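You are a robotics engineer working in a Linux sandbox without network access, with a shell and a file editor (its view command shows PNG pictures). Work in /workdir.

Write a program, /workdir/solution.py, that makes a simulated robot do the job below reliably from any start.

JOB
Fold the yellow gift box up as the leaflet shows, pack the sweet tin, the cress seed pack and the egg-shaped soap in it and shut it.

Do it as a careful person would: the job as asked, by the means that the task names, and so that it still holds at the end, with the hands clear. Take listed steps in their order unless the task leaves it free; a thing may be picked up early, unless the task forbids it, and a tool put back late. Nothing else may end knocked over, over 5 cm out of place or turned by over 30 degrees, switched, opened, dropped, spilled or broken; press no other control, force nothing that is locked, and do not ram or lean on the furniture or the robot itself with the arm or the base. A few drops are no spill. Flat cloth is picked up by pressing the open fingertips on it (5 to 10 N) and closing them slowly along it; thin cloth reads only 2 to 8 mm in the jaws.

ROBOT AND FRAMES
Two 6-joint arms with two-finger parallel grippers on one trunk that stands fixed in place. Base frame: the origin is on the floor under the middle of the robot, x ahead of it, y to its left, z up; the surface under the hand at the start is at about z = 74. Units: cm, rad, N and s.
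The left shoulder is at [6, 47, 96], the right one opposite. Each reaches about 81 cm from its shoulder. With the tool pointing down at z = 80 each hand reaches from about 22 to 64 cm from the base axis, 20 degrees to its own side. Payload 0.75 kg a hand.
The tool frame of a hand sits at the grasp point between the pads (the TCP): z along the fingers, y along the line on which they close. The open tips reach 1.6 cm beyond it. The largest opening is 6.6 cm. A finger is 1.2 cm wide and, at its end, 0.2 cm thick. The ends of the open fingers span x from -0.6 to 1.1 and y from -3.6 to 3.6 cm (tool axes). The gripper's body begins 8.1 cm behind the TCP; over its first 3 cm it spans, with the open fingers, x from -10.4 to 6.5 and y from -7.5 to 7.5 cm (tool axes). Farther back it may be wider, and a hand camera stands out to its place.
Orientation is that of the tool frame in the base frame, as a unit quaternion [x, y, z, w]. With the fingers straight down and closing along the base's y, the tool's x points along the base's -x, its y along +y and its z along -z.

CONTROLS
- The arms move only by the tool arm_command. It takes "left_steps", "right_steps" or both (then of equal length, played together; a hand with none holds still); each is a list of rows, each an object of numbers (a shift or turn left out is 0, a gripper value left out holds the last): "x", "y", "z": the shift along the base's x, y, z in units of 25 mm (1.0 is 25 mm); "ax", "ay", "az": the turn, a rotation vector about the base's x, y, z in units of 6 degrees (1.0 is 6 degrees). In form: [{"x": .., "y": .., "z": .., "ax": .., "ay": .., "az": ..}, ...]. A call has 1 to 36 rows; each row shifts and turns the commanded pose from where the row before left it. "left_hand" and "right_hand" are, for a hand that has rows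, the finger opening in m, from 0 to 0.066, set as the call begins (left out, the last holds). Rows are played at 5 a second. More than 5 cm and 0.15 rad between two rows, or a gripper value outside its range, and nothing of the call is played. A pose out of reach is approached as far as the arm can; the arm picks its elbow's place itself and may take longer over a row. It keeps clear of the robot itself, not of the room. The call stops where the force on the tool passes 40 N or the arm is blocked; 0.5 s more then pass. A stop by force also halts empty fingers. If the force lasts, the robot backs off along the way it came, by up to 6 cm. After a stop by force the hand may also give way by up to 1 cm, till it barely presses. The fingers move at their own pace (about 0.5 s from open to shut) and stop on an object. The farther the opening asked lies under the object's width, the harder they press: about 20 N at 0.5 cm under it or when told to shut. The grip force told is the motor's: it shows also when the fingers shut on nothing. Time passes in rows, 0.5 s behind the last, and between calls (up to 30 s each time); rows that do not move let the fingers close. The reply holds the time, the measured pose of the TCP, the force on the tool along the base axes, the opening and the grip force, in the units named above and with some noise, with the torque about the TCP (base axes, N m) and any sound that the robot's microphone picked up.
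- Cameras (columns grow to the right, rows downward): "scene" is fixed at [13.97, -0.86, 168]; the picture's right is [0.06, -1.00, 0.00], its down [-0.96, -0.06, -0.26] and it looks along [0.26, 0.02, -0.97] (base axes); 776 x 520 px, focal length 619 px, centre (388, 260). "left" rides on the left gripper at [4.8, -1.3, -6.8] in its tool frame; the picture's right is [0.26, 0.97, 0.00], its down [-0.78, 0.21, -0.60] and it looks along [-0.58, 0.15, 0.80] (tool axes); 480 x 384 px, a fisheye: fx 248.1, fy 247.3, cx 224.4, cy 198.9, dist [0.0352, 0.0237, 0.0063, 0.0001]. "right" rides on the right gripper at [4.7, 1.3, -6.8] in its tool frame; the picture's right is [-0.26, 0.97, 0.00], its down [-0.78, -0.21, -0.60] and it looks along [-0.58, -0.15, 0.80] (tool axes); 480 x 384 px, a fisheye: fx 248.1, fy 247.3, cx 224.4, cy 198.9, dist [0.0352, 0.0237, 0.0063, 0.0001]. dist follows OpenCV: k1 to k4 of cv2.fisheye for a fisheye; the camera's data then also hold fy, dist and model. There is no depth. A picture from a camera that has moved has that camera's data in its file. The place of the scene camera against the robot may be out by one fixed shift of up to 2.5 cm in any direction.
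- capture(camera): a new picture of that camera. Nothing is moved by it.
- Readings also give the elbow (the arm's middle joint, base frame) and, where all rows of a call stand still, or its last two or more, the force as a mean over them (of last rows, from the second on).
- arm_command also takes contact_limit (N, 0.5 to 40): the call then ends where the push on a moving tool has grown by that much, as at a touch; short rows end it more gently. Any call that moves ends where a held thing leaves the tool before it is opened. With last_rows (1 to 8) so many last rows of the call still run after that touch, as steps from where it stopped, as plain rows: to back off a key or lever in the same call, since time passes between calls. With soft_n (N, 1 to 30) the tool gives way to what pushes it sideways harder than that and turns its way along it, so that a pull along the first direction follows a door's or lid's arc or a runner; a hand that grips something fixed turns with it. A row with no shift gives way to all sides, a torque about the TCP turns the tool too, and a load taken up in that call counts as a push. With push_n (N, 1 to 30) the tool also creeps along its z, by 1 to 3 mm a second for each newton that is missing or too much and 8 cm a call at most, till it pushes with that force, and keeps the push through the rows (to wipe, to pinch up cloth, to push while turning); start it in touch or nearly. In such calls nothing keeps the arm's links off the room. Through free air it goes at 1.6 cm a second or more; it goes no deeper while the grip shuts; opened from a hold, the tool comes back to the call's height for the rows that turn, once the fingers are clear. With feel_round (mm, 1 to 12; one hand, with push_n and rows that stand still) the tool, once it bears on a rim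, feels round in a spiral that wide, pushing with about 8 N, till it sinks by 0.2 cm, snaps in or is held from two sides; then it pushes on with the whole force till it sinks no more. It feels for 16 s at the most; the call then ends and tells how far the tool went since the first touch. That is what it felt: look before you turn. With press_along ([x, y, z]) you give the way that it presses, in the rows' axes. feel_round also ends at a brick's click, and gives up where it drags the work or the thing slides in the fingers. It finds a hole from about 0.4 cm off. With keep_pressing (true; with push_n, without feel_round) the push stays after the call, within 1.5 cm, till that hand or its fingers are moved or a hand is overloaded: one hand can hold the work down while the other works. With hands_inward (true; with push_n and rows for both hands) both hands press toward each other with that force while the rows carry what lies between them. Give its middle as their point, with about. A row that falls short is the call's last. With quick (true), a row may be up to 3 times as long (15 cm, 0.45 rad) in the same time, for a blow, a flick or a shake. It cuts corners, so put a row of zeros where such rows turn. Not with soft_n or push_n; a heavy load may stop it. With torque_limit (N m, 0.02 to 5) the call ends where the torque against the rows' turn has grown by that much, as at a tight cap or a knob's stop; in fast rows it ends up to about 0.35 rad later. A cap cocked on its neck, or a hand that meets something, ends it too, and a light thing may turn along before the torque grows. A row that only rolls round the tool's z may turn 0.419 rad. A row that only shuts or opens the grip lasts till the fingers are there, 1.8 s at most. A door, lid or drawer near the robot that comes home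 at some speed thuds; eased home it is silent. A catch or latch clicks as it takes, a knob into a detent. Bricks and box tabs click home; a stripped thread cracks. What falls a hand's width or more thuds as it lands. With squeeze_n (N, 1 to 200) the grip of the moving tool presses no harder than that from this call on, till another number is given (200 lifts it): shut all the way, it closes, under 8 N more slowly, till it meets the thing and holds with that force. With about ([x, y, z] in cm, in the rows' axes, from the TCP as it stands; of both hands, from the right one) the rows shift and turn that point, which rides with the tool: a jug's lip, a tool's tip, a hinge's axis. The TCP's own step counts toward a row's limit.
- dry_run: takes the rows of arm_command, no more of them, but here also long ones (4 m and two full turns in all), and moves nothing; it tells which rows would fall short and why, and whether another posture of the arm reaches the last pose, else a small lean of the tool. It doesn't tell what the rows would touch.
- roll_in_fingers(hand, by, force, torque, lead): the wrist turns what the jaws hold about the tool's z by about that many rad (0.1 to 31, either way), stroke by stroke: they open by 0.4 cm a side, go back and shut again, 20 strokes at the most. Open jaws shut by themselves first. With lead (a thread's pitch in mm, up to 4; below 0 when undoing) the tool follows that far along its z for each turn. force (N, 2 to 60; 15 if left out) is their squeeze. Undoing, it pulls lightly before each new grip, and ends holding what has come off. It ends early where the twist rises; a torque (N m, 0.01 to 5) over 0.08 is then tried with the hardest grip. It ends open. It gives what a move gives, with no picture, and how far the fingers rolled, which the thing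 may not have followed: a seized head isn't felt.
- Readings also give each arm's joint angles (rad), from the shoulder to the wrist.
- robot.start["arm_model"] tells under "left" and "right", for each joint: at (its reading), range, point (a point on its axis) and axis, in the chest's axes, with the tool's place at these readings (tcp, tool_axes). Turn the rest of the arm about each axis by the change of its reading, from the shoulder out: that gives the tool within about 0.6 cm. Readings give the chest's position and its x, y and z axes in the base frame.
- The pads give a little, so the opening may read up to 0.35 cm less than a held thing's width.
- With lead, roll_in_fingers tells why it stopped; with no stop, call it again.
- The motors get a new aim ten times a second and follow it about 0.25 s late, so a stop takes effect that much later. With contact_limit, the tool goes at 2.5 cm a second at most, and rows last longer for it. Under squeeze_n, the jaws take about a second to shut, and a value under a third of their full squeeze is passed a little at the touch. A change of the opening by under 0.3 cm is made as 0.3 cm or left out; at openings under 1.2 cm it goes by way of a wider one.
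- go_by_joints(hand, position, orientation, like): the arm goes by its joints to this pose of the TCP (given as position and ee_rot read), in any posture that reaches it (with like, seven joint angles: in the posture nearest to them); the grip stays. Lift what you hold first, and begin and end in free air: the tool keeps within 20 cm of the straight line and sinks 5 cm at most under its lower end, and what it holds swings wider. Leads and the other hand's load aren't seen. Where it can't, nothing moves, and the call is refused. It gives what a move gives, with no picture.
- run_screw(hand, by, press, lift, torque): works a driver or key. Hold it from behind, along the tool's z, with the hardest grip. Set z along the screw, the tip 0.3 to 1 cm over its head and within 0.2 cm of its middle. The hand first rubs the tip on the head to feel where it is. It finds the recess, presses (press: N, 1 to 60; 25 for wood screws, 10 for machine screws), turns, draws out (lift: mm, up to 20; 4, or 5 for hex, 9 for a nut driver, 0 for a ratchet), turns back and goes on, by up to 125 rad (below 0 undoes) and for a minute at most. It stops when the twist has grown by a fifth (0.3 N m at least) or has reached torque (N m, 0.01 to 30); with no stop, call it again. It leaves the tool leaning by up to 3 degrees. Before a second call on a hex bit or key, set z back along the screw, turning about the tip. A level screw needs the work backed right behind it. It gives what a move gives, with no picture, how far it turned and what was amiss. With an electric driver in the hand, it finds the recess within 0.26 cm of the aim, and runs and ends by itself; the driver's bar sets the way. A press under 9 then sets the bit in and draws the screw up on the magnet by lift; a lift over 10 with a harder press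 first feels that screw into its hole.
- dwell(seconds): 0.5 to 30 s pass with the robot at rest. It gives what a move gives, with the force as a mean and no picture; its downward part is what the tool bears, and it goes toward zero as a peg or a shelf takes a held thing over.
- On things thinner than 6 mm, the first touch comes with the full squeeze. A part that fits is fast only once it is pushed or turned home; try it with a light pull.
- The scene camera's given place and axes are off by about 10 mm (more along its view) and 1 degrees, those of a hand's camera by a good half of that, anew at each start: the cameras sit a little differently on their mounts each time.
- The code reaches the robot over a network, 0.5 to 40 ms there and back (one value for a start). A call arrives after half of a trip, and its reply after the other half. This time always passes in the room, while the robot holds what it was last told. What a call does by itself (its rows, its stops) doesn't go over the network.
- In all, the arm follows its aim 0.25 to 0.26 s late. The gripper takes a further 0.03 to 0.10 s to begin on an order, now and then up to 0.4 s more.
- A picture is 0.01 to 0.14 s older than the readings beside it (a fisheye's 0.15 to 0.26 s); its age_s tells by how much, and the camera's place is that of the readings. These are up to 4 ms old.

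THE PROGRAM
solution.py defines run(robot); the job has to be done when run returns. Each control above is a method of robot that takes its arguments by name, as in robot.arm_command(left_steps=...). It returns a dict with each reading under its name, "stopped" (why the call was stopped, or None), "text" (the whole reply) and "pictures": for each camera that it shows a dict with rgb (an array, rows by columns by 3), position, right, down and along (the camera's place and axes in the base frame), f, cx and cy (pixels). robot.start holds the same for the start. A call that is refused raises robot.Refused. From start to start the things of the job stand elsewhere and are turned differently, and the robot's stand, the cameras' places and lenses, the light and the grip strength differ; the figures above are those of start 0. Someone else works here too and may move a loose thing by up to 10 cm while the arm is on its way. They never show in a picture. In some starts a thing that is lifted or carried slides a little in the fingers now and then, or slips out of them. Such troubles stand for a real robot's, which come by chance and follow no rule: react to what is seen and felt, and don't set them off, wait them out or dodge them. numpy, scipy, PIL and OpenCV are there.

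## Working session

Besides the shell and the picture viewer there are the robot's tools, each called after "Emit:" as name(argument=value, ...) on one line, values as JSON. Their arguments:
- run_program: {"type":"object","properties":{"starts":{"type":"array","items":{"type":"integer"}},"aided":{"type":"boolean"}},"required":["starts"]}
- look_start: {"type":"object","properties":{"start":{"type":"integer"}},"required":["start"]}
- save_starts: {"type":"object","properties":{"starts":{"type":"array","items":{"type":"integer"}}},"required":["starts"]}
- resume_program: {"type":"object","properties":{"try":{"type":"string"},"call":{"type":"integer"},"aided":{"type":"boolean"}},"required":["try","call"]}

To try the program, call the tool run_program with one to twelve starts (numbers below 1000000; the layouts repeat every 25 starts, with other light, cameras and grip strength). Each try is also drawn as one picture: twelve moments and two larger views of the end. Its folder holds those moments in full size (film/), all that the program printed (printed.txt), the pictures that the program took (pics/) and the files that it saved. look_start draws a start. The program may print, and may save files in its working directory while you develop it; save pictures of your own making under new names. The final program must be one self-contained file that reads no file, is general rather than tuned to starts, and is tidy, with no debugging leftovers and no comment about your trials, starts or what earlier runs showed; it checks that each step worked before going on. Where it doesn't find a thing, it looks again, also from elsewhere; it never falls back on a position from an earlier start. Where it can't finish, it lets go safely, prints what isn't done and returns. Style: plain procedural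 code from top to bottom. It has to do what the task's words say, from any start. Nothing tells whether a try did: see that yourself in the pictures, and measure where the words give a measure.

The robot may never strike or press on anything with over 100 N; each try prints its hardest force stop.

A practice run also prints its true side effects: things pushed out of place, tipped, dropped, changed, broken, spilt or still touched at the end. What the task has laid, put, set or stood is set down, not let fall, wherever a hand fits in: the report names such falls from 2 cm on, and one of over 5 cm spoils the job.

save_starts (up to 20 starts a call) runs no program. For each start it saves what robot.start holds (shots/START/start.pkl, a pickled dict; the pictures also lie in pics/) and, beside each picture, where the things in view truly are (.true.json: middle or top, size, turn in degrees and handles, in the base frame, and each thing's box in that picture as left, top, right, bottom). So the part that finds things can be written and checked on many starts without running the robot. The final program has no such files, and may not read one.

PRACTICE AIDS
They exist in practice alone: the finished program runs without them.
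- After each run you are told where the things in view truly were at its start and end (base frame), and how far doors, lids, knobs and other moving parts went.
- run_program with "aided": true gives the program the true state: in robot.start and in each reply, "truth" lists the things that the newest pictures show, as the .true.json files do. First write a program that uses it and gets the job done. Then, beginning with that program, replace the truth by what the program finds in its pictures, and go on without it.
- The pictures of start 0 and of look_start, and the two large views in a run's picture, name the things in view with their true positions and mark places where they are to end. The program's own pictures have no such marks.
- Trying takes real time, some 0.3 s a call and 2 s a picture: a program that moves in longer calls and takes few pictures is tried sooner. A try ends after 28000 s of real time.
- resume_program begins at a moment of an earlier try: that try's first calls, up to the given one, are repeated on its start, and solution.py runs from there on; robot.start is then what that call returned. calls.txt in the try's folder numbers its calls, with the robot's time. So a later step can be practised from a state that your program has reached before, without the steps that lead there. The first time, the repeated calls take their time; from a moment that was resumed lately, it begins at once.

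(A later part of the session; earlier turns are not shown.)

```bash
cd /workdir && cat kin.py src/base1.py src/lib.py src/box.py mk.py mock.py
```

```text
import numpy as np
from scipy.spatial.transform import Rotation as Rot
SG={'left':-1,'right':1}
def rx(a): c,s=np.cos(a),np.sin(a); return np.array([[1,0,0],[0,c,-s],[0,s,c]])
def ry(a): c,s=np.cos(a),np.sin(a); return np.array([[c,0,s],[0,1,0],[-s,0,c]])
def rz(a): c,s=np.cos(a),np.sin(a); return np.array([[c,-s,0],[s,c,0],[0,0,1]])
RT=np.array([[0,0,1.],[0,1,0],[-1,0,0]])
def chain(h,q):
    s=SG[h]; S=np.array([6,-47.*s,96]); R1=rz(s*q[0]); R2=R1@ry(q[1]); E=S+R2@[5.955,0,30]; R3=R2@ry(q[2]-np.pi/2); Wp=E+R3[:,0]*30
    R4=R3@rx(s*q[3]); R5=R4@ry(q[4]); R=R5@rx(s*q[5])@RT
    return Wp+R[:,2]*19.974,R,np.array([S,S,E,Wp,Wp,Wp]),np.array([s*R1[:,2],R1[:,1],R1[:,1],s*R3[:,0],R4[:,1],s*R5[:,0]])
def fk(h,q): return chain(h,q)[:2]
def ik(h,p,R):
    s=SG[h]; d=p-R[:,2]*19.974-[6,-47.*s,96]; q1=s*np.arctan2(d[1],d[0]); r=np.hypot(d[0],d[1]); L=np.linalg.norm(d); a=np.hypot(30,5.955); o=np.arctan2(5.955,30)
    q2=np.arctan2(r,d[2])-np.arccos(np.clip((a*a+L*L-900)/(2*a*L),-1,1))-o
    q3=np.pi-np.arccos(np.clip((a*a+900-L*L)/(60*a),-1,1))+o
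    M=(rz(s*q1)@ry(q2+q3-np.pi/2)).T@R@RT.T
    return np.array([q1,q2,q3,s*np.arctan2(M[1,0],-M[2,0]),np.arccos(np.clip(M[0,0],-1,1)),s*np.arctan2(M[0,1],M[0,2])])
def grav(h,q):
    p,R,P,A=chain(h,q); S,E,Wp=P[0],P[2],P[3]
    ms=[(0.79,S+(E-S)*.69,2),(0.32,E+(Wp-E)*.35,3),(0.41,E+(Wp-E)*.84,4),(0.115,Wp+R[:,2]*4.7,5),(0.42,Wp+R[:,2]*9.4-R[:,0]*3.4,6),(0.17,Wp+R[:,2]*15.4,6)]
    t=np.zeros(6)
    for m,c,n in ms:
        for j in range(n): t[j]+=A[j]@np.cross((c-P[j])/100,[0,0,-9.81*m])
    return t
import cv2, pickle, time
np.set_printoptions(precision=2,suppress=True,linewidth=200)
HANDS=('left','right')
S={}
LOG=[]
SAG=np.array([0,3,3,15,15,0])/1000
STICK=np.array([4,11,7.5,2.5,2,5])/1000
DQ={'left':np.radians([2.48,0.8,-0.82,-6.04,-0.69,1.47]),'right':np.radians([-0.84,-0.01,-0.13,1.02,1.12,-2.66])}
DOWN=np.diag([-1.,1,-1])
RESUME=None
def unit(v):
    v=np.asarray(v,float); return v/np.linalg.norm(v)
def raw(h):
    r=S['r']; return np.array(r[h+'_position'],float), Rot.from_quat(r[h+'_ee_rot']).as_matrix()
def read(h): return fk(h,ik(h,*raw(h))+DQ[h])
def init(robot):
    S['robot']=robot; S['r']=robot.start; S['n']=0
    if RESUME: S.update(pickle.loads(RESUME)); return
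    S['cmd']={h:(raw(h)[0]+[0,0,.9],DOWN) for h in HANDS}
    S['aim']={h:read(h) for h in HANDS}
    S['fr']={h:np.zeros(6) for h in HANDS}
    S['open']={h:6.6 for h in HANDS}
def slim(r): return {k:v for k,v in r.items() if k not in('pictures','text','truth')}
def state(): return pickle.dumps({k:(slim(v) if k=='r' else v) for k,v in S.items() if k not in('robot','T')})
def frame(z,x):
    z=unit(z); x=np.asarray(x,float); x=unit(x-z*(x@z)); return np.stack([x,np.cross(z,x),z],1)
def interp(a,b,n):
    rv=Rot.from_matrix(b[1]@a[1].T).as_rotvec()
    return [(a[0]+(b[0]-a[0])*t, Rot.from_rotvec(rv*t).as_matrix()@a[1]) for t in np.arange(1,n+1)/n]
def nrows(a,b,step,turn=0.115):
    return max(1,int(np.ceil(max(np.linalg.norm(b[0]-a[0])/step, Rot.from_matrix(b[1]@a[1].T).magnitude()/turn))))
COMP=np.array([12,3.5,3.5,13,15,45])/1000
def motor(h,q):
    p,R,P,A=chain(h,q); F=S.setdefault('load',{}).get(h,np.zeros(3))
    return fk(h,q-SAG*grav(h,q)+STICK*S['fr'][h]+COMP*(np.cross(A,(p+1.6*R[:,2]-P)/100)@F))
def play(paths,grip=None,free=(),load=None,**kw):
    n=max(len(p) for p in paths.values())
    paths={h:list(p)+[p[-1]]*(n-len(p)) for h,p in paths.items()}
    if type(S["robot"]).__name__=="R":
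        for i in range(n): check({h:paths[h][i] if h in paths else S['aim'][h] for h in HANDS},{**S['open'],**(grip or {})})
        if WORST: print('   CHK',S['n']+1,WORST); WORST.clear()
    for i in range(0,n,36):
        a=dict(kw)
        for h,p in paths.items():
            rows=[]
            for g in p[i:i+36]:
                q=ik(h,*g); S['fr'][h]=np.clip(S['fr'][h]+(q-ik(h,*S['aim'][h]))/.003,-1,1); S['aim'][h]=g
                if load is not None: F=S.setdefault('load',{}).get(h,np.zeros(3)); S['load'][h]=F+np.clip(load-F,-4,4)
                m=motor(h,q-DQ[h]); c=S['cmd'][h]; d=(m[0]-c[0])/2.5; w=Rot.from_matrix(m[1]@c[1].T).as_rotvec()
                w*=min(1,.148/(np.linalg.norm(w)+1e-9))
                rows.append(dict(zip(('x','y','z','ax','ay','az'),map(float,(*d,*np.degrees(w)/6))))); S['cmd'][h]=(m[0],Rot.from_rotvec(w).as_matrix()@c[1])
            a[h+'_steps']=rows
            if grip and h in grip and i==0: a[h+'_hand']=grip[h]/100; S['open'][h]=grip[h]
        r=S['r']=S['robot'].arm_command(**a); S['n']+=1
        extra=[l for l in r['text'].split('\n') if l and not l.startswith(('stops so','time','left_','right_','left joints','right joints','chest'))]
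        if extra: print('  >>',S['n'],extra)
        if r['stopped'] or 'reach' in r['text']:
            for h in paths: S['fr'][h]*=0; S['load'][h]=np.zeros(3); S['cmd'][h]=raw(h); S['aim'][h]=read(h)
        elif i+36>=n:
            for h in free: S['cmd'][h]=interp(S['cmd'][h],motor(h,ik(h,*raw(h))),3)[0]
        LOG.append(dict(n=S['n'],poses={h:(*read(h),S['r'][h+'_width']) for h in HANDS},state=state()))
        if r['stopped']: break
    return r
def go(step=3.0,grip=None,free=True,kw={},**goals):
    goals={h:(g if isinstance(g,list) else [g]) for h,g in goals.items()}
    m=max(len(g) for g in goals.values()); paths={h:[] for h in goals}; at=dict(S['aim'])
    for k in range(m):
        G={h:g[min(k,len(g)-1)] for h,g in goals.items()}; G={h:(np.asarray(g[0],float),g[1]) for h,g in G.items()}
        V={}
        for h,g in G.items():
            V[h]=[at[h],g]
            if Rot.from_matrix(g[1]@at[h][1].T).magnitude()>1:
                qa,qb=ik(h,*at[h]),ik(h,*g); V[h]=[(at[h][0]+(g[0]-at[h][0])*t,fk(h,qa+(qb-qa)*t)[1]) for t in np.linspace(0,1,5)]
        n=max((len(v)-1)*max(nrows(a,b,step) for a,b in zip(v,v[1:])) for v in V.values())
        if max(map(len,V.values()))>2: n+=-n%4
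        for h,v in V.items():
            for a,b in zip(v,v[1:]): paths[h]+=interp(a,b,n//(len(v)-1))
            at[h]=G[h]
    return play(paths,grip,list(goals) if free is True else (free or ()),**kw)
SHORT={'front wall':'F','back wall':'B','lid':'lid','tuck flap':'tuck'}
def snap(tag='',cam='scene',track=True,**expect):
    r=S['robot'].capture(camera=cam); S['n']+=1
    T={t['name']:t for t in r.get('truth',[])}
    b=T.get('yellow gift box')
    if b and track:
        S['O']=np.array([*b['centre'][:2],74.0]); S['B']=rz(np.radians(b['yaw']))
    S['T']=T
    A={SHORT.get(n[16:]) or ''.join(w[0] for w in n[16:].split()):t['now'] for n,t in sorted(T.items()) if 'now' in t}
    old=dict(S.setdefault('A',{})); S['A'].update(A)
    if type(S["robot"]).__name__=="R":
        S['A'].update(expect); c=boxcheck(S['A'])
        if c: print('   BOX',tag,c)
    LOG.append(dict(n=S['n'],poses={h:(*read(h),S['r'][h+'_width']) for h in HANDS},state=state(),cam=cam,tag=tag,truth=T,pic=r['pictures'][cam],r=slim(S['r'])))
    if tag: (st if S.get("verbose") else lambda s:print(S["n"],s))(f"{tag} {(*b['centre'],b['yaw'],b['tilt']) if b else ''} "+' '.join(f"{k}={v:.0f}" for k,v in A.items() if abs(v-old.get(k,0))>.7 or k in expect))
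    return r['pictures'][cam]
def W(u,v,w): return S['O']+S['B']@np.array([u,v,w],float)
def D(u,v,w): return S['B']@np.array([u,v,w],float)
def loc(p): return S['B'].T@(p-S['O'])
def tip(uvw,R,y=0,x=.3): return W(*uvw)-R@[x,y,1.6],R
def tipnow(h,y=0,x=.3):
    p,R=read(h); return loc(p+R@[x,y,1.6])
def st(tag=''):
    print(S['n'],tag,*[f"| {h[0]} {tipnow(h,S.get('y',{}).get(h,0))} F{np.round(S['B'].T@S['r'][h+'_wrist_force']).astype(int)} w{S['r'][h+'_width']}" for h in HANDS])
def sind(a): return np.sin(np.radians(a))
def cosd(a): return np.cos(np.radians(a))
def run(robot):
    init(robot)
    try: main(robot)
    except SystemExit as e: print(e)
    finally: pickle.dump(LOG,open('log.pkl','wb')); print('.'*2 )
def wait(t): S['r']=S['robot'].dwell(seconds=t); S['n']+=1
HAND={-1:'left',1:'right'}
def mv(s,goals,step=3.0,grip=None,free=0,**kw): return go(step=step,grip=None if grip is None else {HAND[s]:grip},free=free,kw=kw,**{HAND[s]:goals})
def lean(s,t,back=0,x=(0,1,0)): return frame(D(-s*sind(t)*cosd(back),sind(back),-cosd(t)*cosd(back)),D(*x))
def flat(s,t=40): return lean(s,t,x=(s,0,0))
def up(s,dw=3,du=0,dv=0):
    p,R=S['aim'][HAND[s]]; return (p+D(s*du,dv,dw),R)
def hold(s,u,v=0,t=40,o=6.6,via=()):
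    R=flat(s,t); mv(s,[*via,tip((s*u,v,2),R)],grip=o,free=True); mv(s,tip((s*u,v,-.7),R),step=.6)
def drag(s,x,y,yaw=-90):
    O=np.array([x,y,74.]); B=rz(np.radians(yaw)); p,R=S['aim'][HAND[s]]; T=B@S['B'].T
    mv(s,(O+T@(p-S['O']),T@R),step=.7); S['O'],S['B']=O,B
def low(R,o=6.6): return -o/2*np.sign(R[2,1])
def scoop(s,R,edge,d,depth=2.6,via=()):
    e=np.array([*edge,0.]); d=np.array([*d,0.]); y=low(R); S['y']={HAND[s]:y}; Z=np.array([0,0,1.])
    mv(s,[*via,tip(e-d*1.3+Z*4,R,y),tip(e-d*1.3+Z*1.2,R,y)],grip=6.6,free=True)
    mv(s,[tip(e-d*.8-Z*.1,R,y),tip(e+d*depth-Z*.15,R,y)],step=.4)
    return y
def point(uvw,R,z): return W(*uvw)-R@[.25,0,z],R
def turned(axis,deg,R): return Rot.from_rotvec(D(*axis)*np.radians(deg)).as_matrix()@R
def pry(s,edge,d,n,L,x,A=45,tilt=6,side=0,pre=1.3,press=.35,via=(),step=.5,roll=0,tag='pry',**expect):
    e=np.array([*edge,0.]); d=unit([*d,0.]); n=np.array([*n,0.]); Z=np.array([0,0,1.])
    R=turned(d,side,frame(D(*(d*sind(tilt)-Z*cosd(tilt))),D(*(np.array(x)-d*(d@x))))); y=low(R); S['y']={HAND[s]:y}
    cx=.3-(.6*np.sign(R[2,0]) if side else 0)
    mv(s,[*via,tip(e-d*.9+Z*4,R,y,cx),tip(e-d*.9+Z*1,R,y,cx)],grip=6.6,free=True)
    mv(s,[tip(e-d*.8-Z*press,R,y,cx),tip(e+d*pre-Z*press,R,y,cx)],step=.4); print('   at edge',tipnow(HAND[s],y,cx)-e)
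    mv(s,[tip(e-n*L+Rot.from_rotvec(np.cross(n,Z)*np.radians(a)).apply(n*L+d*pre),turned(np.cross(n,Z),a*roll,R),y,cx) for a in np.linspace(0,A,7)[1:]],step=step)
    print('   lifted',tipnow(HAND[s],y,cx)-e); snap(tag,cam=HAND[s],track=0,**expect)
    p,R=S['aim'][HAND[s]]; mv(s,[(p+D(*(-d*3+Z*1.5)),R),(p+D(*(-d*3+Z*5)),R)]); snap(tag+' rest',cam=HAND[s])
def pry(s,edge,d,n,L,x,A=45,tilt=4,side=0,sq=4,sq2=None,press=.4,rel=0,via=(),step=1.2,roll=0,gap=.55,back=.8,key='F'):
    h=HAND[s]; e=np.array([*edge,0.]); d=unit([*d,0.]); n=np.array([*n,0.]); Z=np.array([0,0,1.])
    R=turned(d,side,frame(D(*(d*sind(tilt)-Z*cosd(tilt))),D(*(np.array(x)-d*(d@x))))); y=low(R)
    cx=.3-(.6*np.sign(R[2,0]) if side else 0); T=[]
    def say():
        t=tipnow(h,np.sign(y)*S['r'][h+'_width']/2,cx)-e; T.append(f"d{t@d:.2f} w{t[2]:.2f} o{S['r'][h+'_width']} f{S['r'][h+'_finger_force']} Fz{S['r'][h+'_wrist_force'][2]:.0f} |")
    mv(s,[*via,tip(e-d*gap+Z*3,R,y,cx),tip(e-d*gap+Z*1,R,y,cx)],grip=6.6,free=True)
    mv(s,[tip(e-d*gap-Z*press,R,y,cx)],step=.4); say()
    mv(s,[tip(e-d*gap+Z*(rel-press),R,y,cx)]*8,grip=0,squeeze_n=sq); say()
    mv(s,[tip(e-n*L+Rot.from_rotvec(np.cross(n,Z)*np.radians(a)).apply(n*L-d*gap),turned(np.cross(n,Z),a*roll,R),y,cx) for a in np.linspace(0,A,int(np.radians(A)*L/step)+2)[1:]],step=5,squeeze_n=sq2 or sq); say()
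    p,R=S['aim'][h]; mv(s,[(p,R),(p+D(*(-d*3+Z*1.5)),R),(p+D(*(-d*3+Z*4)),R)],grip=6.6); print('   ',*T); snap(f'pry t{tilt} sq{sq} st{step}',cam=h,**{key:0})
    return sum(S['A'].get(k,0) for k in {'F':['F'],'B':['B','lid'],'row':['row','rwt','riw'],'low':['low','lwt','liw']}.get(key,[key]))>2
def pry(s,edge,d,n,L,x,A=45,tilt=4,side=0,sq=3,pre=.6,via=(),step=1.2,roll=0,gap=.45,key='F'):
    h=HAND[s]; e=np.array([*edge,0.]); d=unit([*d,0.]); n=np.array([*n,0.]); Z=np.array([0,0,1.])
    R=turned(d,side,frame(D(*(d*sind(tilt)-Z*cosd(tilt))),D(*(np.array(x)-d*(d@x))))); y=low(R)
    cx=.3-(.6*np.sign(R[2,0]) if side else 0); T=[]
    def say():
        t=tipnow(h,np.sign(y)*S['r'][h+'_width']/2,cx)-e; T.append(f"d{t@d:.2f} w{t[2]:.2f} o{S['r'][h+'_width']} f{S['r'][h+'_finger_force']} |")
    mv(s,[*via,tip(e-d*gap+Z*3,R,y,cx),tip(e-d*gap+Z*1,R,y,cx)],grip=6.6,free=True)
    mv(s,[tip(e-d*gap-Z*.5,R,y,cx)],step=.4); say()
    mv(s,[tip(e-d*gap-Z*.5,R,y,cx)]*4+[tip(e-d*gap+Z*.1,R,y,cx)],step=.06,grip=0,squeeze_n=sq); say()
    mv(s,[tip(e-n*L+Rot.from_rotvec(np.cross(n,Z)*np.radians(a)).apply(n*L+d*(pre-gap))+Z*.1,turned(np.cross(n,Z),a*roll,R),y,cx) for a in np.linspace(0,A,int(np.radians(A)*L/step)+2)],step=5); say()
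    p,R=S['aim'][h]; mv(s,[(p,R),(p+D(*(-d*3+Z*1.5)),R),(p+D(*(-d*3+Z*4)),R)],grip=6.6); print('   ',*T); snap(f'pry t{tilt} sq{sq} pre{pre} st{step}',cam=h,**{key:0})
    return sum(S['A'].get(k,0) for k in {'F':['F'],'B':['B','lid'],'row':['row','rwt','riw'],'low':['low','lwt','liw']}.get(key,[key]))>2
def unload(s):
    if S.get('load',{}).get(HAND[s],np.zeros(3)).any(): mv(s,[S['aim'][HAND[s]]]*3+[up(s,.5)],load=np.zeros(3))
def hold(s,u,v=0,t=38,o=6.6,via=(),f=13):
    unload(s); R=flat(s,t); mv(s,[*via,tip((s*u,v,2.5),R),tip((s*u,v,1.2),R)],grip=o,free=True); mv(s,tip((s*u,v,.4),R),step=.4); mv(s,[S['aim'][HAND[s]]]*4,load=np.array([0,0,-f]))
def drag(s,x,y,yaw=-90):
    O=np.array([x,y,74.]); B=rz(np.radians(yaw)); p,R=S['aim'][HAND[s]]; T=B@S['B'].T; g=O+T@(p-S['O'])
    mv(s,(g,T@R),step=.7,load=[0,0,-10]+unit(g-p)*4); mv(s,[(g,T@R)],load=np.array([0,0,-13])); S['O'],S['B']=O,B
def about(pose,o,axis,deg):
    T=Rot.from_rotvec(D(*axis)*np.radians(deg)).as_matrix(); c=W(*o); return c+T@(pose[0]-c),T@pose[1]
def ff(s): return f"o{S['r'][HAND[s]+'_width']} f{S['r'][HAND[s]+'_finger_force']}"
def raise_wall(s,t,A=55):
    k='FB'[t>0]; h=HAND[s]
    R=turned((-s*cosd(42),0,sind(42)),s*t*17,lean(s,42,x=(0,-1,0))); y=low(R,3); v=t*7.2
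    mv(s,[up(s,2,2),tip((s*14,v,5),R,y),tip((s*13.8,v,1.2),R,y)],grip=3,free=True,squeeze_n=200)
    mv(s,[tip((s*13.6,v,.5),R,y),tip((s*10.7,v,.55),R,y)],step=.5); S['y']={h:y}; st()
    p=S['aim'][h]; mv(s,[p]*2,grip=0); snap('pinched '+ff(s),cam=h,track=0)
    for a0,a in ((0,25),(25,A)):
        mv(s,[about(p,(0,t*5.11,.1),(t,0,0),b) for b in np.linspace(a0,a,6)],step=1); snap(f'a{a} '+ff(s),cam=h,track=0,**{k:a})
    mv(s,[about(p,(0,t*5.11,.1),(t,0,0),b) for b in np.linspace(A,23,6)])
    p,R=S['aim'][h]; mv(s,[(p,R)]*2+[(p-R[:,2]*5,R)],grip=3.5); snap('out',**{k:27})
def on(panel,A,uv,phi,flip=1,w=0):
    R,t=folded(A)[1][panel]; z=np.array([-cosd(phi),-sind(phi),0]); y=np.array([0,0,flip*1.])
    return tip(R@[*uv,w]+t,S['B']@R@np.stack([np.cross(y,z),y,z],1))
def back(p,d): return p[0]-p[1][:,2]*d,p[1]
def unload(s):
    F=S.get('load',{}).get(HAND[s],np.zeros(3))
    if F.any(): mv(s,[S['aim'][HAND[s]]]*int(abs(F).max()/4)+[up(s,.5)],load=np.zeros(3))
MOCK=lambda:type(S['robot']).__name__=='R'
def need(k,lo,hi=999):
    if not MOCK() and not lo<=S['A'][k]<=hi: raise SystemExit(f'need {k}')
_snap=snap
def snap(tag='',*a,**k):
    for h in HANDS:
        e=(read(h)[0]-S['aim'][h][0])@S['B']
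        if np.linalg.norm(e)>.6: tag+=f' [{h[0]} err {e.round(1)}]'
    return _snap(tag,*a,**k)
def mirrored(half): return list(half)+[(-u,v) for u,v in half[::-1] if u]
PANELS={'base':(None,None,0,mirrored([(8.56,-5.11),(8.56,5.11)])),
 'F':('base',(0,-1),5.11,mirrored([(0,-9.15),(.55,-9.3),(.93,-9.7),(1.06,-10.21),(8.34,-10.21),(8.34,-5.11)])),
 'B':('base',(0,1),5.11,mirrored([(8.34,5.11),(8.34,10.29)])),
 'lid':('B',(0,1),10.29,mirrored([(7.79,10.29),(7.79,20.26)])),
 'tuck':('lid',(0,1),20.26,mirrored([(7.33,20.26),(7.33,22.8),(7.1,23.75),(6.65,24.35),(6.0,24.8),(5.1,24.97)]))}
for n,s in (('l',-1),('r',1)):
    m=lambda P,t=1:[(s*u,t*v) for u,v in P][::s*t]
    ear=[(8.34,5.3),(12.6,5.3),(12.97,5.7),(12.95,8.65),(10.7,9.97),(8.34,10.05)]
    PANELS[n+'fe']=('F',(s,0),8.34,m(ear,-1)); PANELS[n+'be']=('B',(s,0),8.34,m(ear))
    PANELS[n+'ow']=('base',(s,0),8.56,m([(8.56,-5.13),(13.77,-5.13),(13.77,5.13),(8.56,5.13)]))
    PANELS[n+'wt']=(n+'ow',(s,0),13.77,m([(13.77,-4.85),(14.25,-4.85),(14.25,4.85),(13.77,4.85)]))
    PANELS[n+'iw']=(n+'wt',(s,0),14.25,m([(14.25,-4.85),(19.27,-4.57),(19.27,4.57),(14.25,4.85)]))
    PANELS[n+'lw']=('lid',(s,0),7.79,m([(7.79,10.4),(9.2,11.05),(10.7,12.5),(12.0,14.5),(12.1,15.3),(12.1,18.35),(7.79,19.9)]))
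def folded(A):
    T={}
    for n,(par,nv,d,P) in PANELS.items():
        if par is None: T[n]=(np.eye(3),np.array([0,0,.1])); continue
        o=np.array([*nv,0.]); R=Rot.from_rotvec(np.cross(o,[0,0,1.])*np.radians(A.get(n,0))).as_matrix(); Rp,tp=T[par]
        T[n]=(Rp@R,tp+Rp@(o*d-R@o*d))
    return {n:np.c_[PANELS[n][3],np.zeros(len(PANELS[n][3]))]@R.T+t for n,(R,t) in T.items()},T
import sys,pickle,glob
# mk.py exp.py [run call]
src=open('kin.py').read()+open('src/base1.py').read()+open('src/box.py').read()+open('src/chk.py').read()
if len(sys.argv)>2:
    d=glob.glob(f'runs/{int(sys.argv[2]):03d}_*')[0]
    L=pickle.load(open(d+'/log.pkl','rb')); e=[e for e in L if e['n']==int(sys.argv[3])][0]
    src+=f"RESUME={e['state']!r}\n"; print(d)
for f in sys.argv[1].split(','): src+=open(f'src/{f}.py').read()
open('solution.py','w').write(src); compile(src,'s','exec')
import numpy as np, solution as M, builtins
from scipy.spatial.transform import Rotation as Rot
class R:
    Refused=RuntimeError
    def __init__(s): s.start=s.reply({'left':(np.array([32.,13,102]),M.DOWN),'right':(np.array([33.,-10,99]),M.DOWN)})
    def reply(s,P=None):
        r=dict(text='',stopped=None,time=0)
        for h in M.HANDS:
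            p,Q=P[h] if P else M.fk(h,M.ik(h,*M.S['aim'][h])-M.DQ[h])
            r.update({h+'_position':p,h+'_ee_rot':Rot.from_matrix(Q).as_quat(),h+'_wrist_force':np.zeros(3),h+'_finger_force':0,h+'_width':6.6 if P else M.S['open'][h]})
        return r
    def arm_command(s,**k): return s.reply()
    def dwell(s,**k): return s.reply()
    def capture(s,camera):
        if 'O' not in M.S: M.S['O']=np.array([35.,-1,74]); M.S['B']=M.rz(np.radians(-86))
        return dict(pictures={camera:None})
M.print=lambda *a:builtins.print(*a) if 'CHK' in str(a[0]) or 'BOX' in str(a[0]) else None
M.run(R())
```

```bash
cd /workdir && for f in g2 g3 g4 g5 g8; do echo "#### $f"; cat src/$f.py; done
```

```text
#### g2
def on(panel,A,uv,phi,flip=1,w=0):
    s=np.sign(uv[0]); R,t=folded(A)[1][panel]; z=np.array([-s*cosd(phi),-sind(phi),0]); y=np.array([0,0,flip*s*1.])
    return tip(R@[*uv,w]+t,S['B']@R@np.stack([np.cross(y,z),y,z],1))
def pinch_ear(t,phi=35,w=.5):
    k='FB'[t>0]; e='r'+k.lower()+'e'
    at=lambda a,b:on(e,{k:a,e:b},(10.0,t*7.2),t*phi)
    R=at(0,52)[1]; y=low(R,3); v=t*7.2
    mv(1,[up(1,2,2),tip((14,v,5),R,y),tip((14,v,w+.7),R,y)],grip=3,free=True,squeeze_n=200)
    mv(1,[tip((13.8,v,w),R,y),tip((10.7,v,w),R,y)],step=.5)
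    return at
def carry(s,O,yaw,extra=lambda p:p):
    B=rz(np.radians(yaw)); p,R=S['aim'][HAND[s]]; T=B@S['B'].T; g=O+T@(p-S['O']); S['O'],S['B']=np.array(O,float),B
    return g,T@R
def sweep(s,t,h0,r=3.6,tilt=55,a0=-25,hs=None,o=6,u0=8.34,tag='',**ex):
    R=flat(s,tilt); y=o/2*np.sign(R[:,1]@D(0,-t,0))
    e=lambda a,r=r,h=h0:tip((s*(u0+r*cosd(a)+.3*sind(a)),t*(5.11-r*sind(a)+.3*cosd(a)),h),R,y)
    mv(s,[back(e(a0),6),e(a0)],grip=o); snap(tag+' start',track=0)
    for a,b in ((a0,45),(45,125)):
        mv(s,[e(x) for x in np.linspace(a,b,7)],step=1); snap(f'{tag} e{b}',cam=HAND[s],track=0)
    p=tip((s*(u0-1.9),t*5.0,hs or h0),R); mv(s,[p],step=.6); mv(s,[p]*3,grip=0); snap(tag+' squeezed '+ff(s),cam=HAND[s],track=0)
    mv(s,[p]*2+[back(p,7)],grip=6.6); snap(tag+' rest',cam=HAND[s],**ex)
def stage1():
    hold(-1,4,3,via=[up(-1)]); snap('a'); drag(-1,29,-3); snap('dragged')
    for p in [dict(sq=2,pre=.6),dict(sq=2,pre=1),dict(sq=3,pre=.6),dict(sq=1.2,pre=.8)]*2:
        if pry(1,(12.97,7.2),(-1,0),(1,0),4.63,(0,-1,0),A=40,key='rbe',step=.6,**p) or type(S['robot']).__name__=='R': break
    snap('pried')
    at=pinch_ear(1); mv(1,[at(0,52)]*3,grip=0); snap('pinched '+ff(1),cam='right',track=0,rbe=52)
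    unload(-1); g=tip((-6.6,5.11,3.3),flat(-1,62))
    mv(-1,[up(-1,2),up(-1,6,7),back(g,10)],grip=4,free=True)
    mv(1,[at(a,np.interp(a,[0,40,75,93],[52,50,18,-5])) for a in np.linspace(0,93,16)],step=1); snap('raised '+ff(1),B=90,rbe=0); st()
    g=tip((-6.6,5.11,3.3),flat(-1,62)); mv(-1,[back(g,7),g],step=1.5); snap('around'); mv(-1,[g]*3,grip=0); snap('handover '+ff(-1))
    p=S['aim']['right']; mv(1,[p,p,back(p,6)],grip=3); snap('released'); st()
    mv(-1,carry(-1,[38,-1,74],-90),step=1); mv(-1,[S['aim']['left']]*2,load=np.array([0,0,-6])); snap('carried'); st()
def stage2():
    sweep(1,1,3.2,tilt=64,a0=0,tag='rbe',rbe=90)
def main(robot):
    stage1(); stage2()
#### g3
def roll(s,deg,u=15):
    """holder s rolls the box so that the other side rises"""
    o=(s*u,0,0); p=about(S['aim'][HAND[s]],o,(0,1,0),s*deg); S['O'],S['B']=about((S['O'],S['B']),o,(0,1,0),s*deg); return p
def stage3():
    mv(-1,carry(-1,[39,1,74],-78),step=1,load=np.zeros(3)); snap('turned')
    mv(-1,roll(-1,10),step=.6,load=np.zeros(3)); snap('rolled',track=0)
    at=lambda a,e=None:on('rfe',dict(F=a,rfe=np.interp(a,[0,40,70,95],[38,30,5,-8]) if e is None else e),(10,-7.6),-23)
    p=at(0); mv(1,[(p[0]+D(7,0,4),p[1]),(p[0]+D(4,0,-.3),p[1])],grip=6.6); mv(1,p,step=1); snap('under',cam='right',track=0)
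    mv(1,[p]*3,grip=0); snap('pinched '+ff(1),track=0,rfe=38)
    for a,b in ((0,50),(50,100)): mv(1,[at(x) for x in np.linspace(a,b,9)],step=1); snap(f'f{b} '+ff(1),track=0,F=b,rfe=0)
    mv(1,[at(x,0) for x in np.linspace(100,80,3)]); p=at(80,0); mv(1,[p]*2+[back(p,6)],grip=5); snap('out',track=0,F=48)
    mv(-1,roll(-1,-10),step=.6); mv(-1,[S['aim']['left']]*2,load=np.array([0,0,-6])); snap('down')
    def at(a,r=4.0,u=2.3): return tip((u,-5.11-r*cosd(a)-.6,.25+r*sind(a)),lean(1,12,back=np.interp(a,[20,110],[26,12]),x=(1,0,0)))
    arc=lambda a,b:[at(x) for x in np.linspace(a,b,8)]
    mv(1,[at(65,8),at(40,6),at(22,4.5),at(22)],grip=0)
    for a,b in ((22,80),(80,147)): mv(1,arc(a,b),step=1.5); snap(f'b{b}',cam='right',track=0,F=b)
    mv(1,[at(150)]*6,load=np.array([0,0,-14])); snap('pressed',cam='right',F=150,track=0); unload(1)
    mv(1,arc(140,60)+[at(70,9)]); snap('rest',F=84)
    sweep(1,-1,1.2,r=4.0,tilt=50,a0=-10,hs=1.8,tag='rfe',rfe=90)
def main(robot):
    stage3()
#### g4
def stage4():
    def at(a,r=4.2,u=2.3,dw=0):
        v,w=(-5.1*cosd(a),5.1*sind(a)-.9) if a<90 else (-r*cosd(a),r*sind(a))
        return tip((u,-5.11+v-.6+np.interp(a,[40,90,125,150],[0,1.2,1.5,.6]),.15+w+dw),lean(1,12,back=14,x=(1,0,0)))
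    arc=lambda a,b:[at(x) for x in np.linspace(a,b,8)]
    mv(1,[at(35,dw=5),at(30)],grip=0,free=True)
    for a,b in ((30,90),(90,120),(120,147)): mv(1,arc(a,b),step=1.5); snap(f'b{b}',cam='right',track=0,F=b)
    mv(1,[at(152)]*20,load=np.array([0,0,-26])); snap('pressed',cam='right',F=150,track=0); st(); unload(1)
    mv(1,arc(140,50)+[at(50,dw=4)]); snap('rest',F=84)
    sweep(1,-1,1.4,r=4.0,tilt=50,a0=-35,hs=1.8,tag='rfe',rfe=90)
def main(robot):
    stage4()
#### g5
def side(s,rollu=15,rolldeg=7):
    h=HAND[s]; k='lr'[s>0]
    def at(al,rel,tilt,o,bk=0,push=0,b=3.7):
        wt=min(rel*.7,max(90,rel/2))
        Rm,t=folded({k+'ow':al,k+'wt':wt,k+'iw':rel-wt})[1][k+'iw']; c=Rm@[s*(14.25+b),-.3,-.1]+t
        R=lean(s,tilt,back=bk,x=(0,-1,0)); return tip(c-[s*push,0,0],R,o/2*np.sign(R[:,1]@D(-s,0,1)))
    R=lean(s,49,x=(0,-1,0)); P=[tip((s*23,-.3,7),R),tip((s*21,-.3,1.3),R),tip((s*17.9,-.3,1.3),R)]
    mv(-s,roll(-s,rolldeg,rollu),step=.6,load=np.zeros(3)); snap('rolled',track=0)
    mv(s,P[:2],grip=0,free=True); mv(s,P[2],step=1); snap('under',cam=h,track=0)
    mv(-s,roll(-s,-rolldeg,rollu),step=.6); mv(-s,[S['aim'][HAND[-s]]]*4,load=np.array([0,0,-15])); snap('down',track=0)
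    R=lean(s,49,x=(0,-1,0))
    def edge(a,o): return tip((s*(8.56+10.65*cosd(a)-.85),-.3,10.65*sind(a)-2.05),R,o/2*np.sign(R[2,1]))
    mv(s,[edge(a,0) for a in (19,26,33)]); snap('a33',cam=h,track=0,**{k+'ow':33})
    mv(s,[edge(a,5) for a in (47,47,54,61)],grip=5); snap('a61',cam=h,track=0,**{k+'ow':60})
    mv(s,[at(a,20,t,5,b=2.9) for a,t in ((60,45),(70,37),(80,28),(90,20))],step=1.5); snap('a90',track=0,**{k+'ow':90})
    B=lambda r:np.interp(r,[20,100,180],[2.9,3.8,3.6])
    for r0,r1 in((20,55),(55,100)):
        mv(s,[at(90,r,np.interp(r,[20,50],[20,12]),5,min(31,(r-20)*.8),.5,B(r)) for r in np.linspace(r0,r1,6)],step=1.5); snap(f'r{r1}',track=0,**{k+'wt':r1/2,k+'iw':r1/2})
    for r,t in ((115,8),(132,4),(148,0),(162,0)):
        o=B(r)*sind(180-r)+.6
        mv(s,[at(90,r,t,o,31,0,B(r))],grip=o,step=1); snap(f'r{r} '+ff(s),cam=h,track=0,**{k+'wt':r/2,k+'iw':r/2})
    for t in (0,7,14,7,0,-4):
        mv(s,[tip((s*8.2,-.3,1.7),lean(s,t,back=31,x=(0,-1,0)))]*2,grip=0); snap(f't{t} '+ff(s),cam=h,track=0,**{k+'wt':90,k+'iw':90})
def main(robot):
    side(1)
    p=S['aim']['right']; mv(1,[p]*3,grip=3); snap('open',cam='right'); snap('end')
#### g8
def main(robot):
    for t in (-8,-13,-4,0):
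        mv(1,[tip((8.2,-.3,1.7),lean(1,t,back=31,x=(0,-1,0)))]*2,grip=0); snap(f't{t} '+ff(1),cam='right',track=0,rwt=90,riw=90)
    mv(-1,[S['aim']['left']]*4,load=np.zeros(3)); mv(-1,[S['aim']['left']]*2,grip=5)
    mv(1,[S['aim']['right']]*2,load=np.array([0,0,-6])); snap('handed')
    mv(1,carry(1,[38,1,74],-92),step=1); snap('carried')
    sweep(-1,1,3.2,tilt=64,a0=0,tag='lbe',lbe=90); need('lbe',80)
    mv(1,carry(1,[39,-1,74],-102),step=1); snap('carried')
    sweep(-1,-1,1.4,r=4.0,tilt=50,a0=-30,hs=1.8,tag='lfe',lfe=90); need('lfe',80)
    mv(1,carry(1,[38,-3,74],-95),step=1,load=np.zeros(3)); snap('turned')
    side(-1,rollu=8.7,rolldeg=9)
    p=S['aim']['left']; mv(-1,[p]*3,grip=3); snap('open',cam='left'); snap('end')
```

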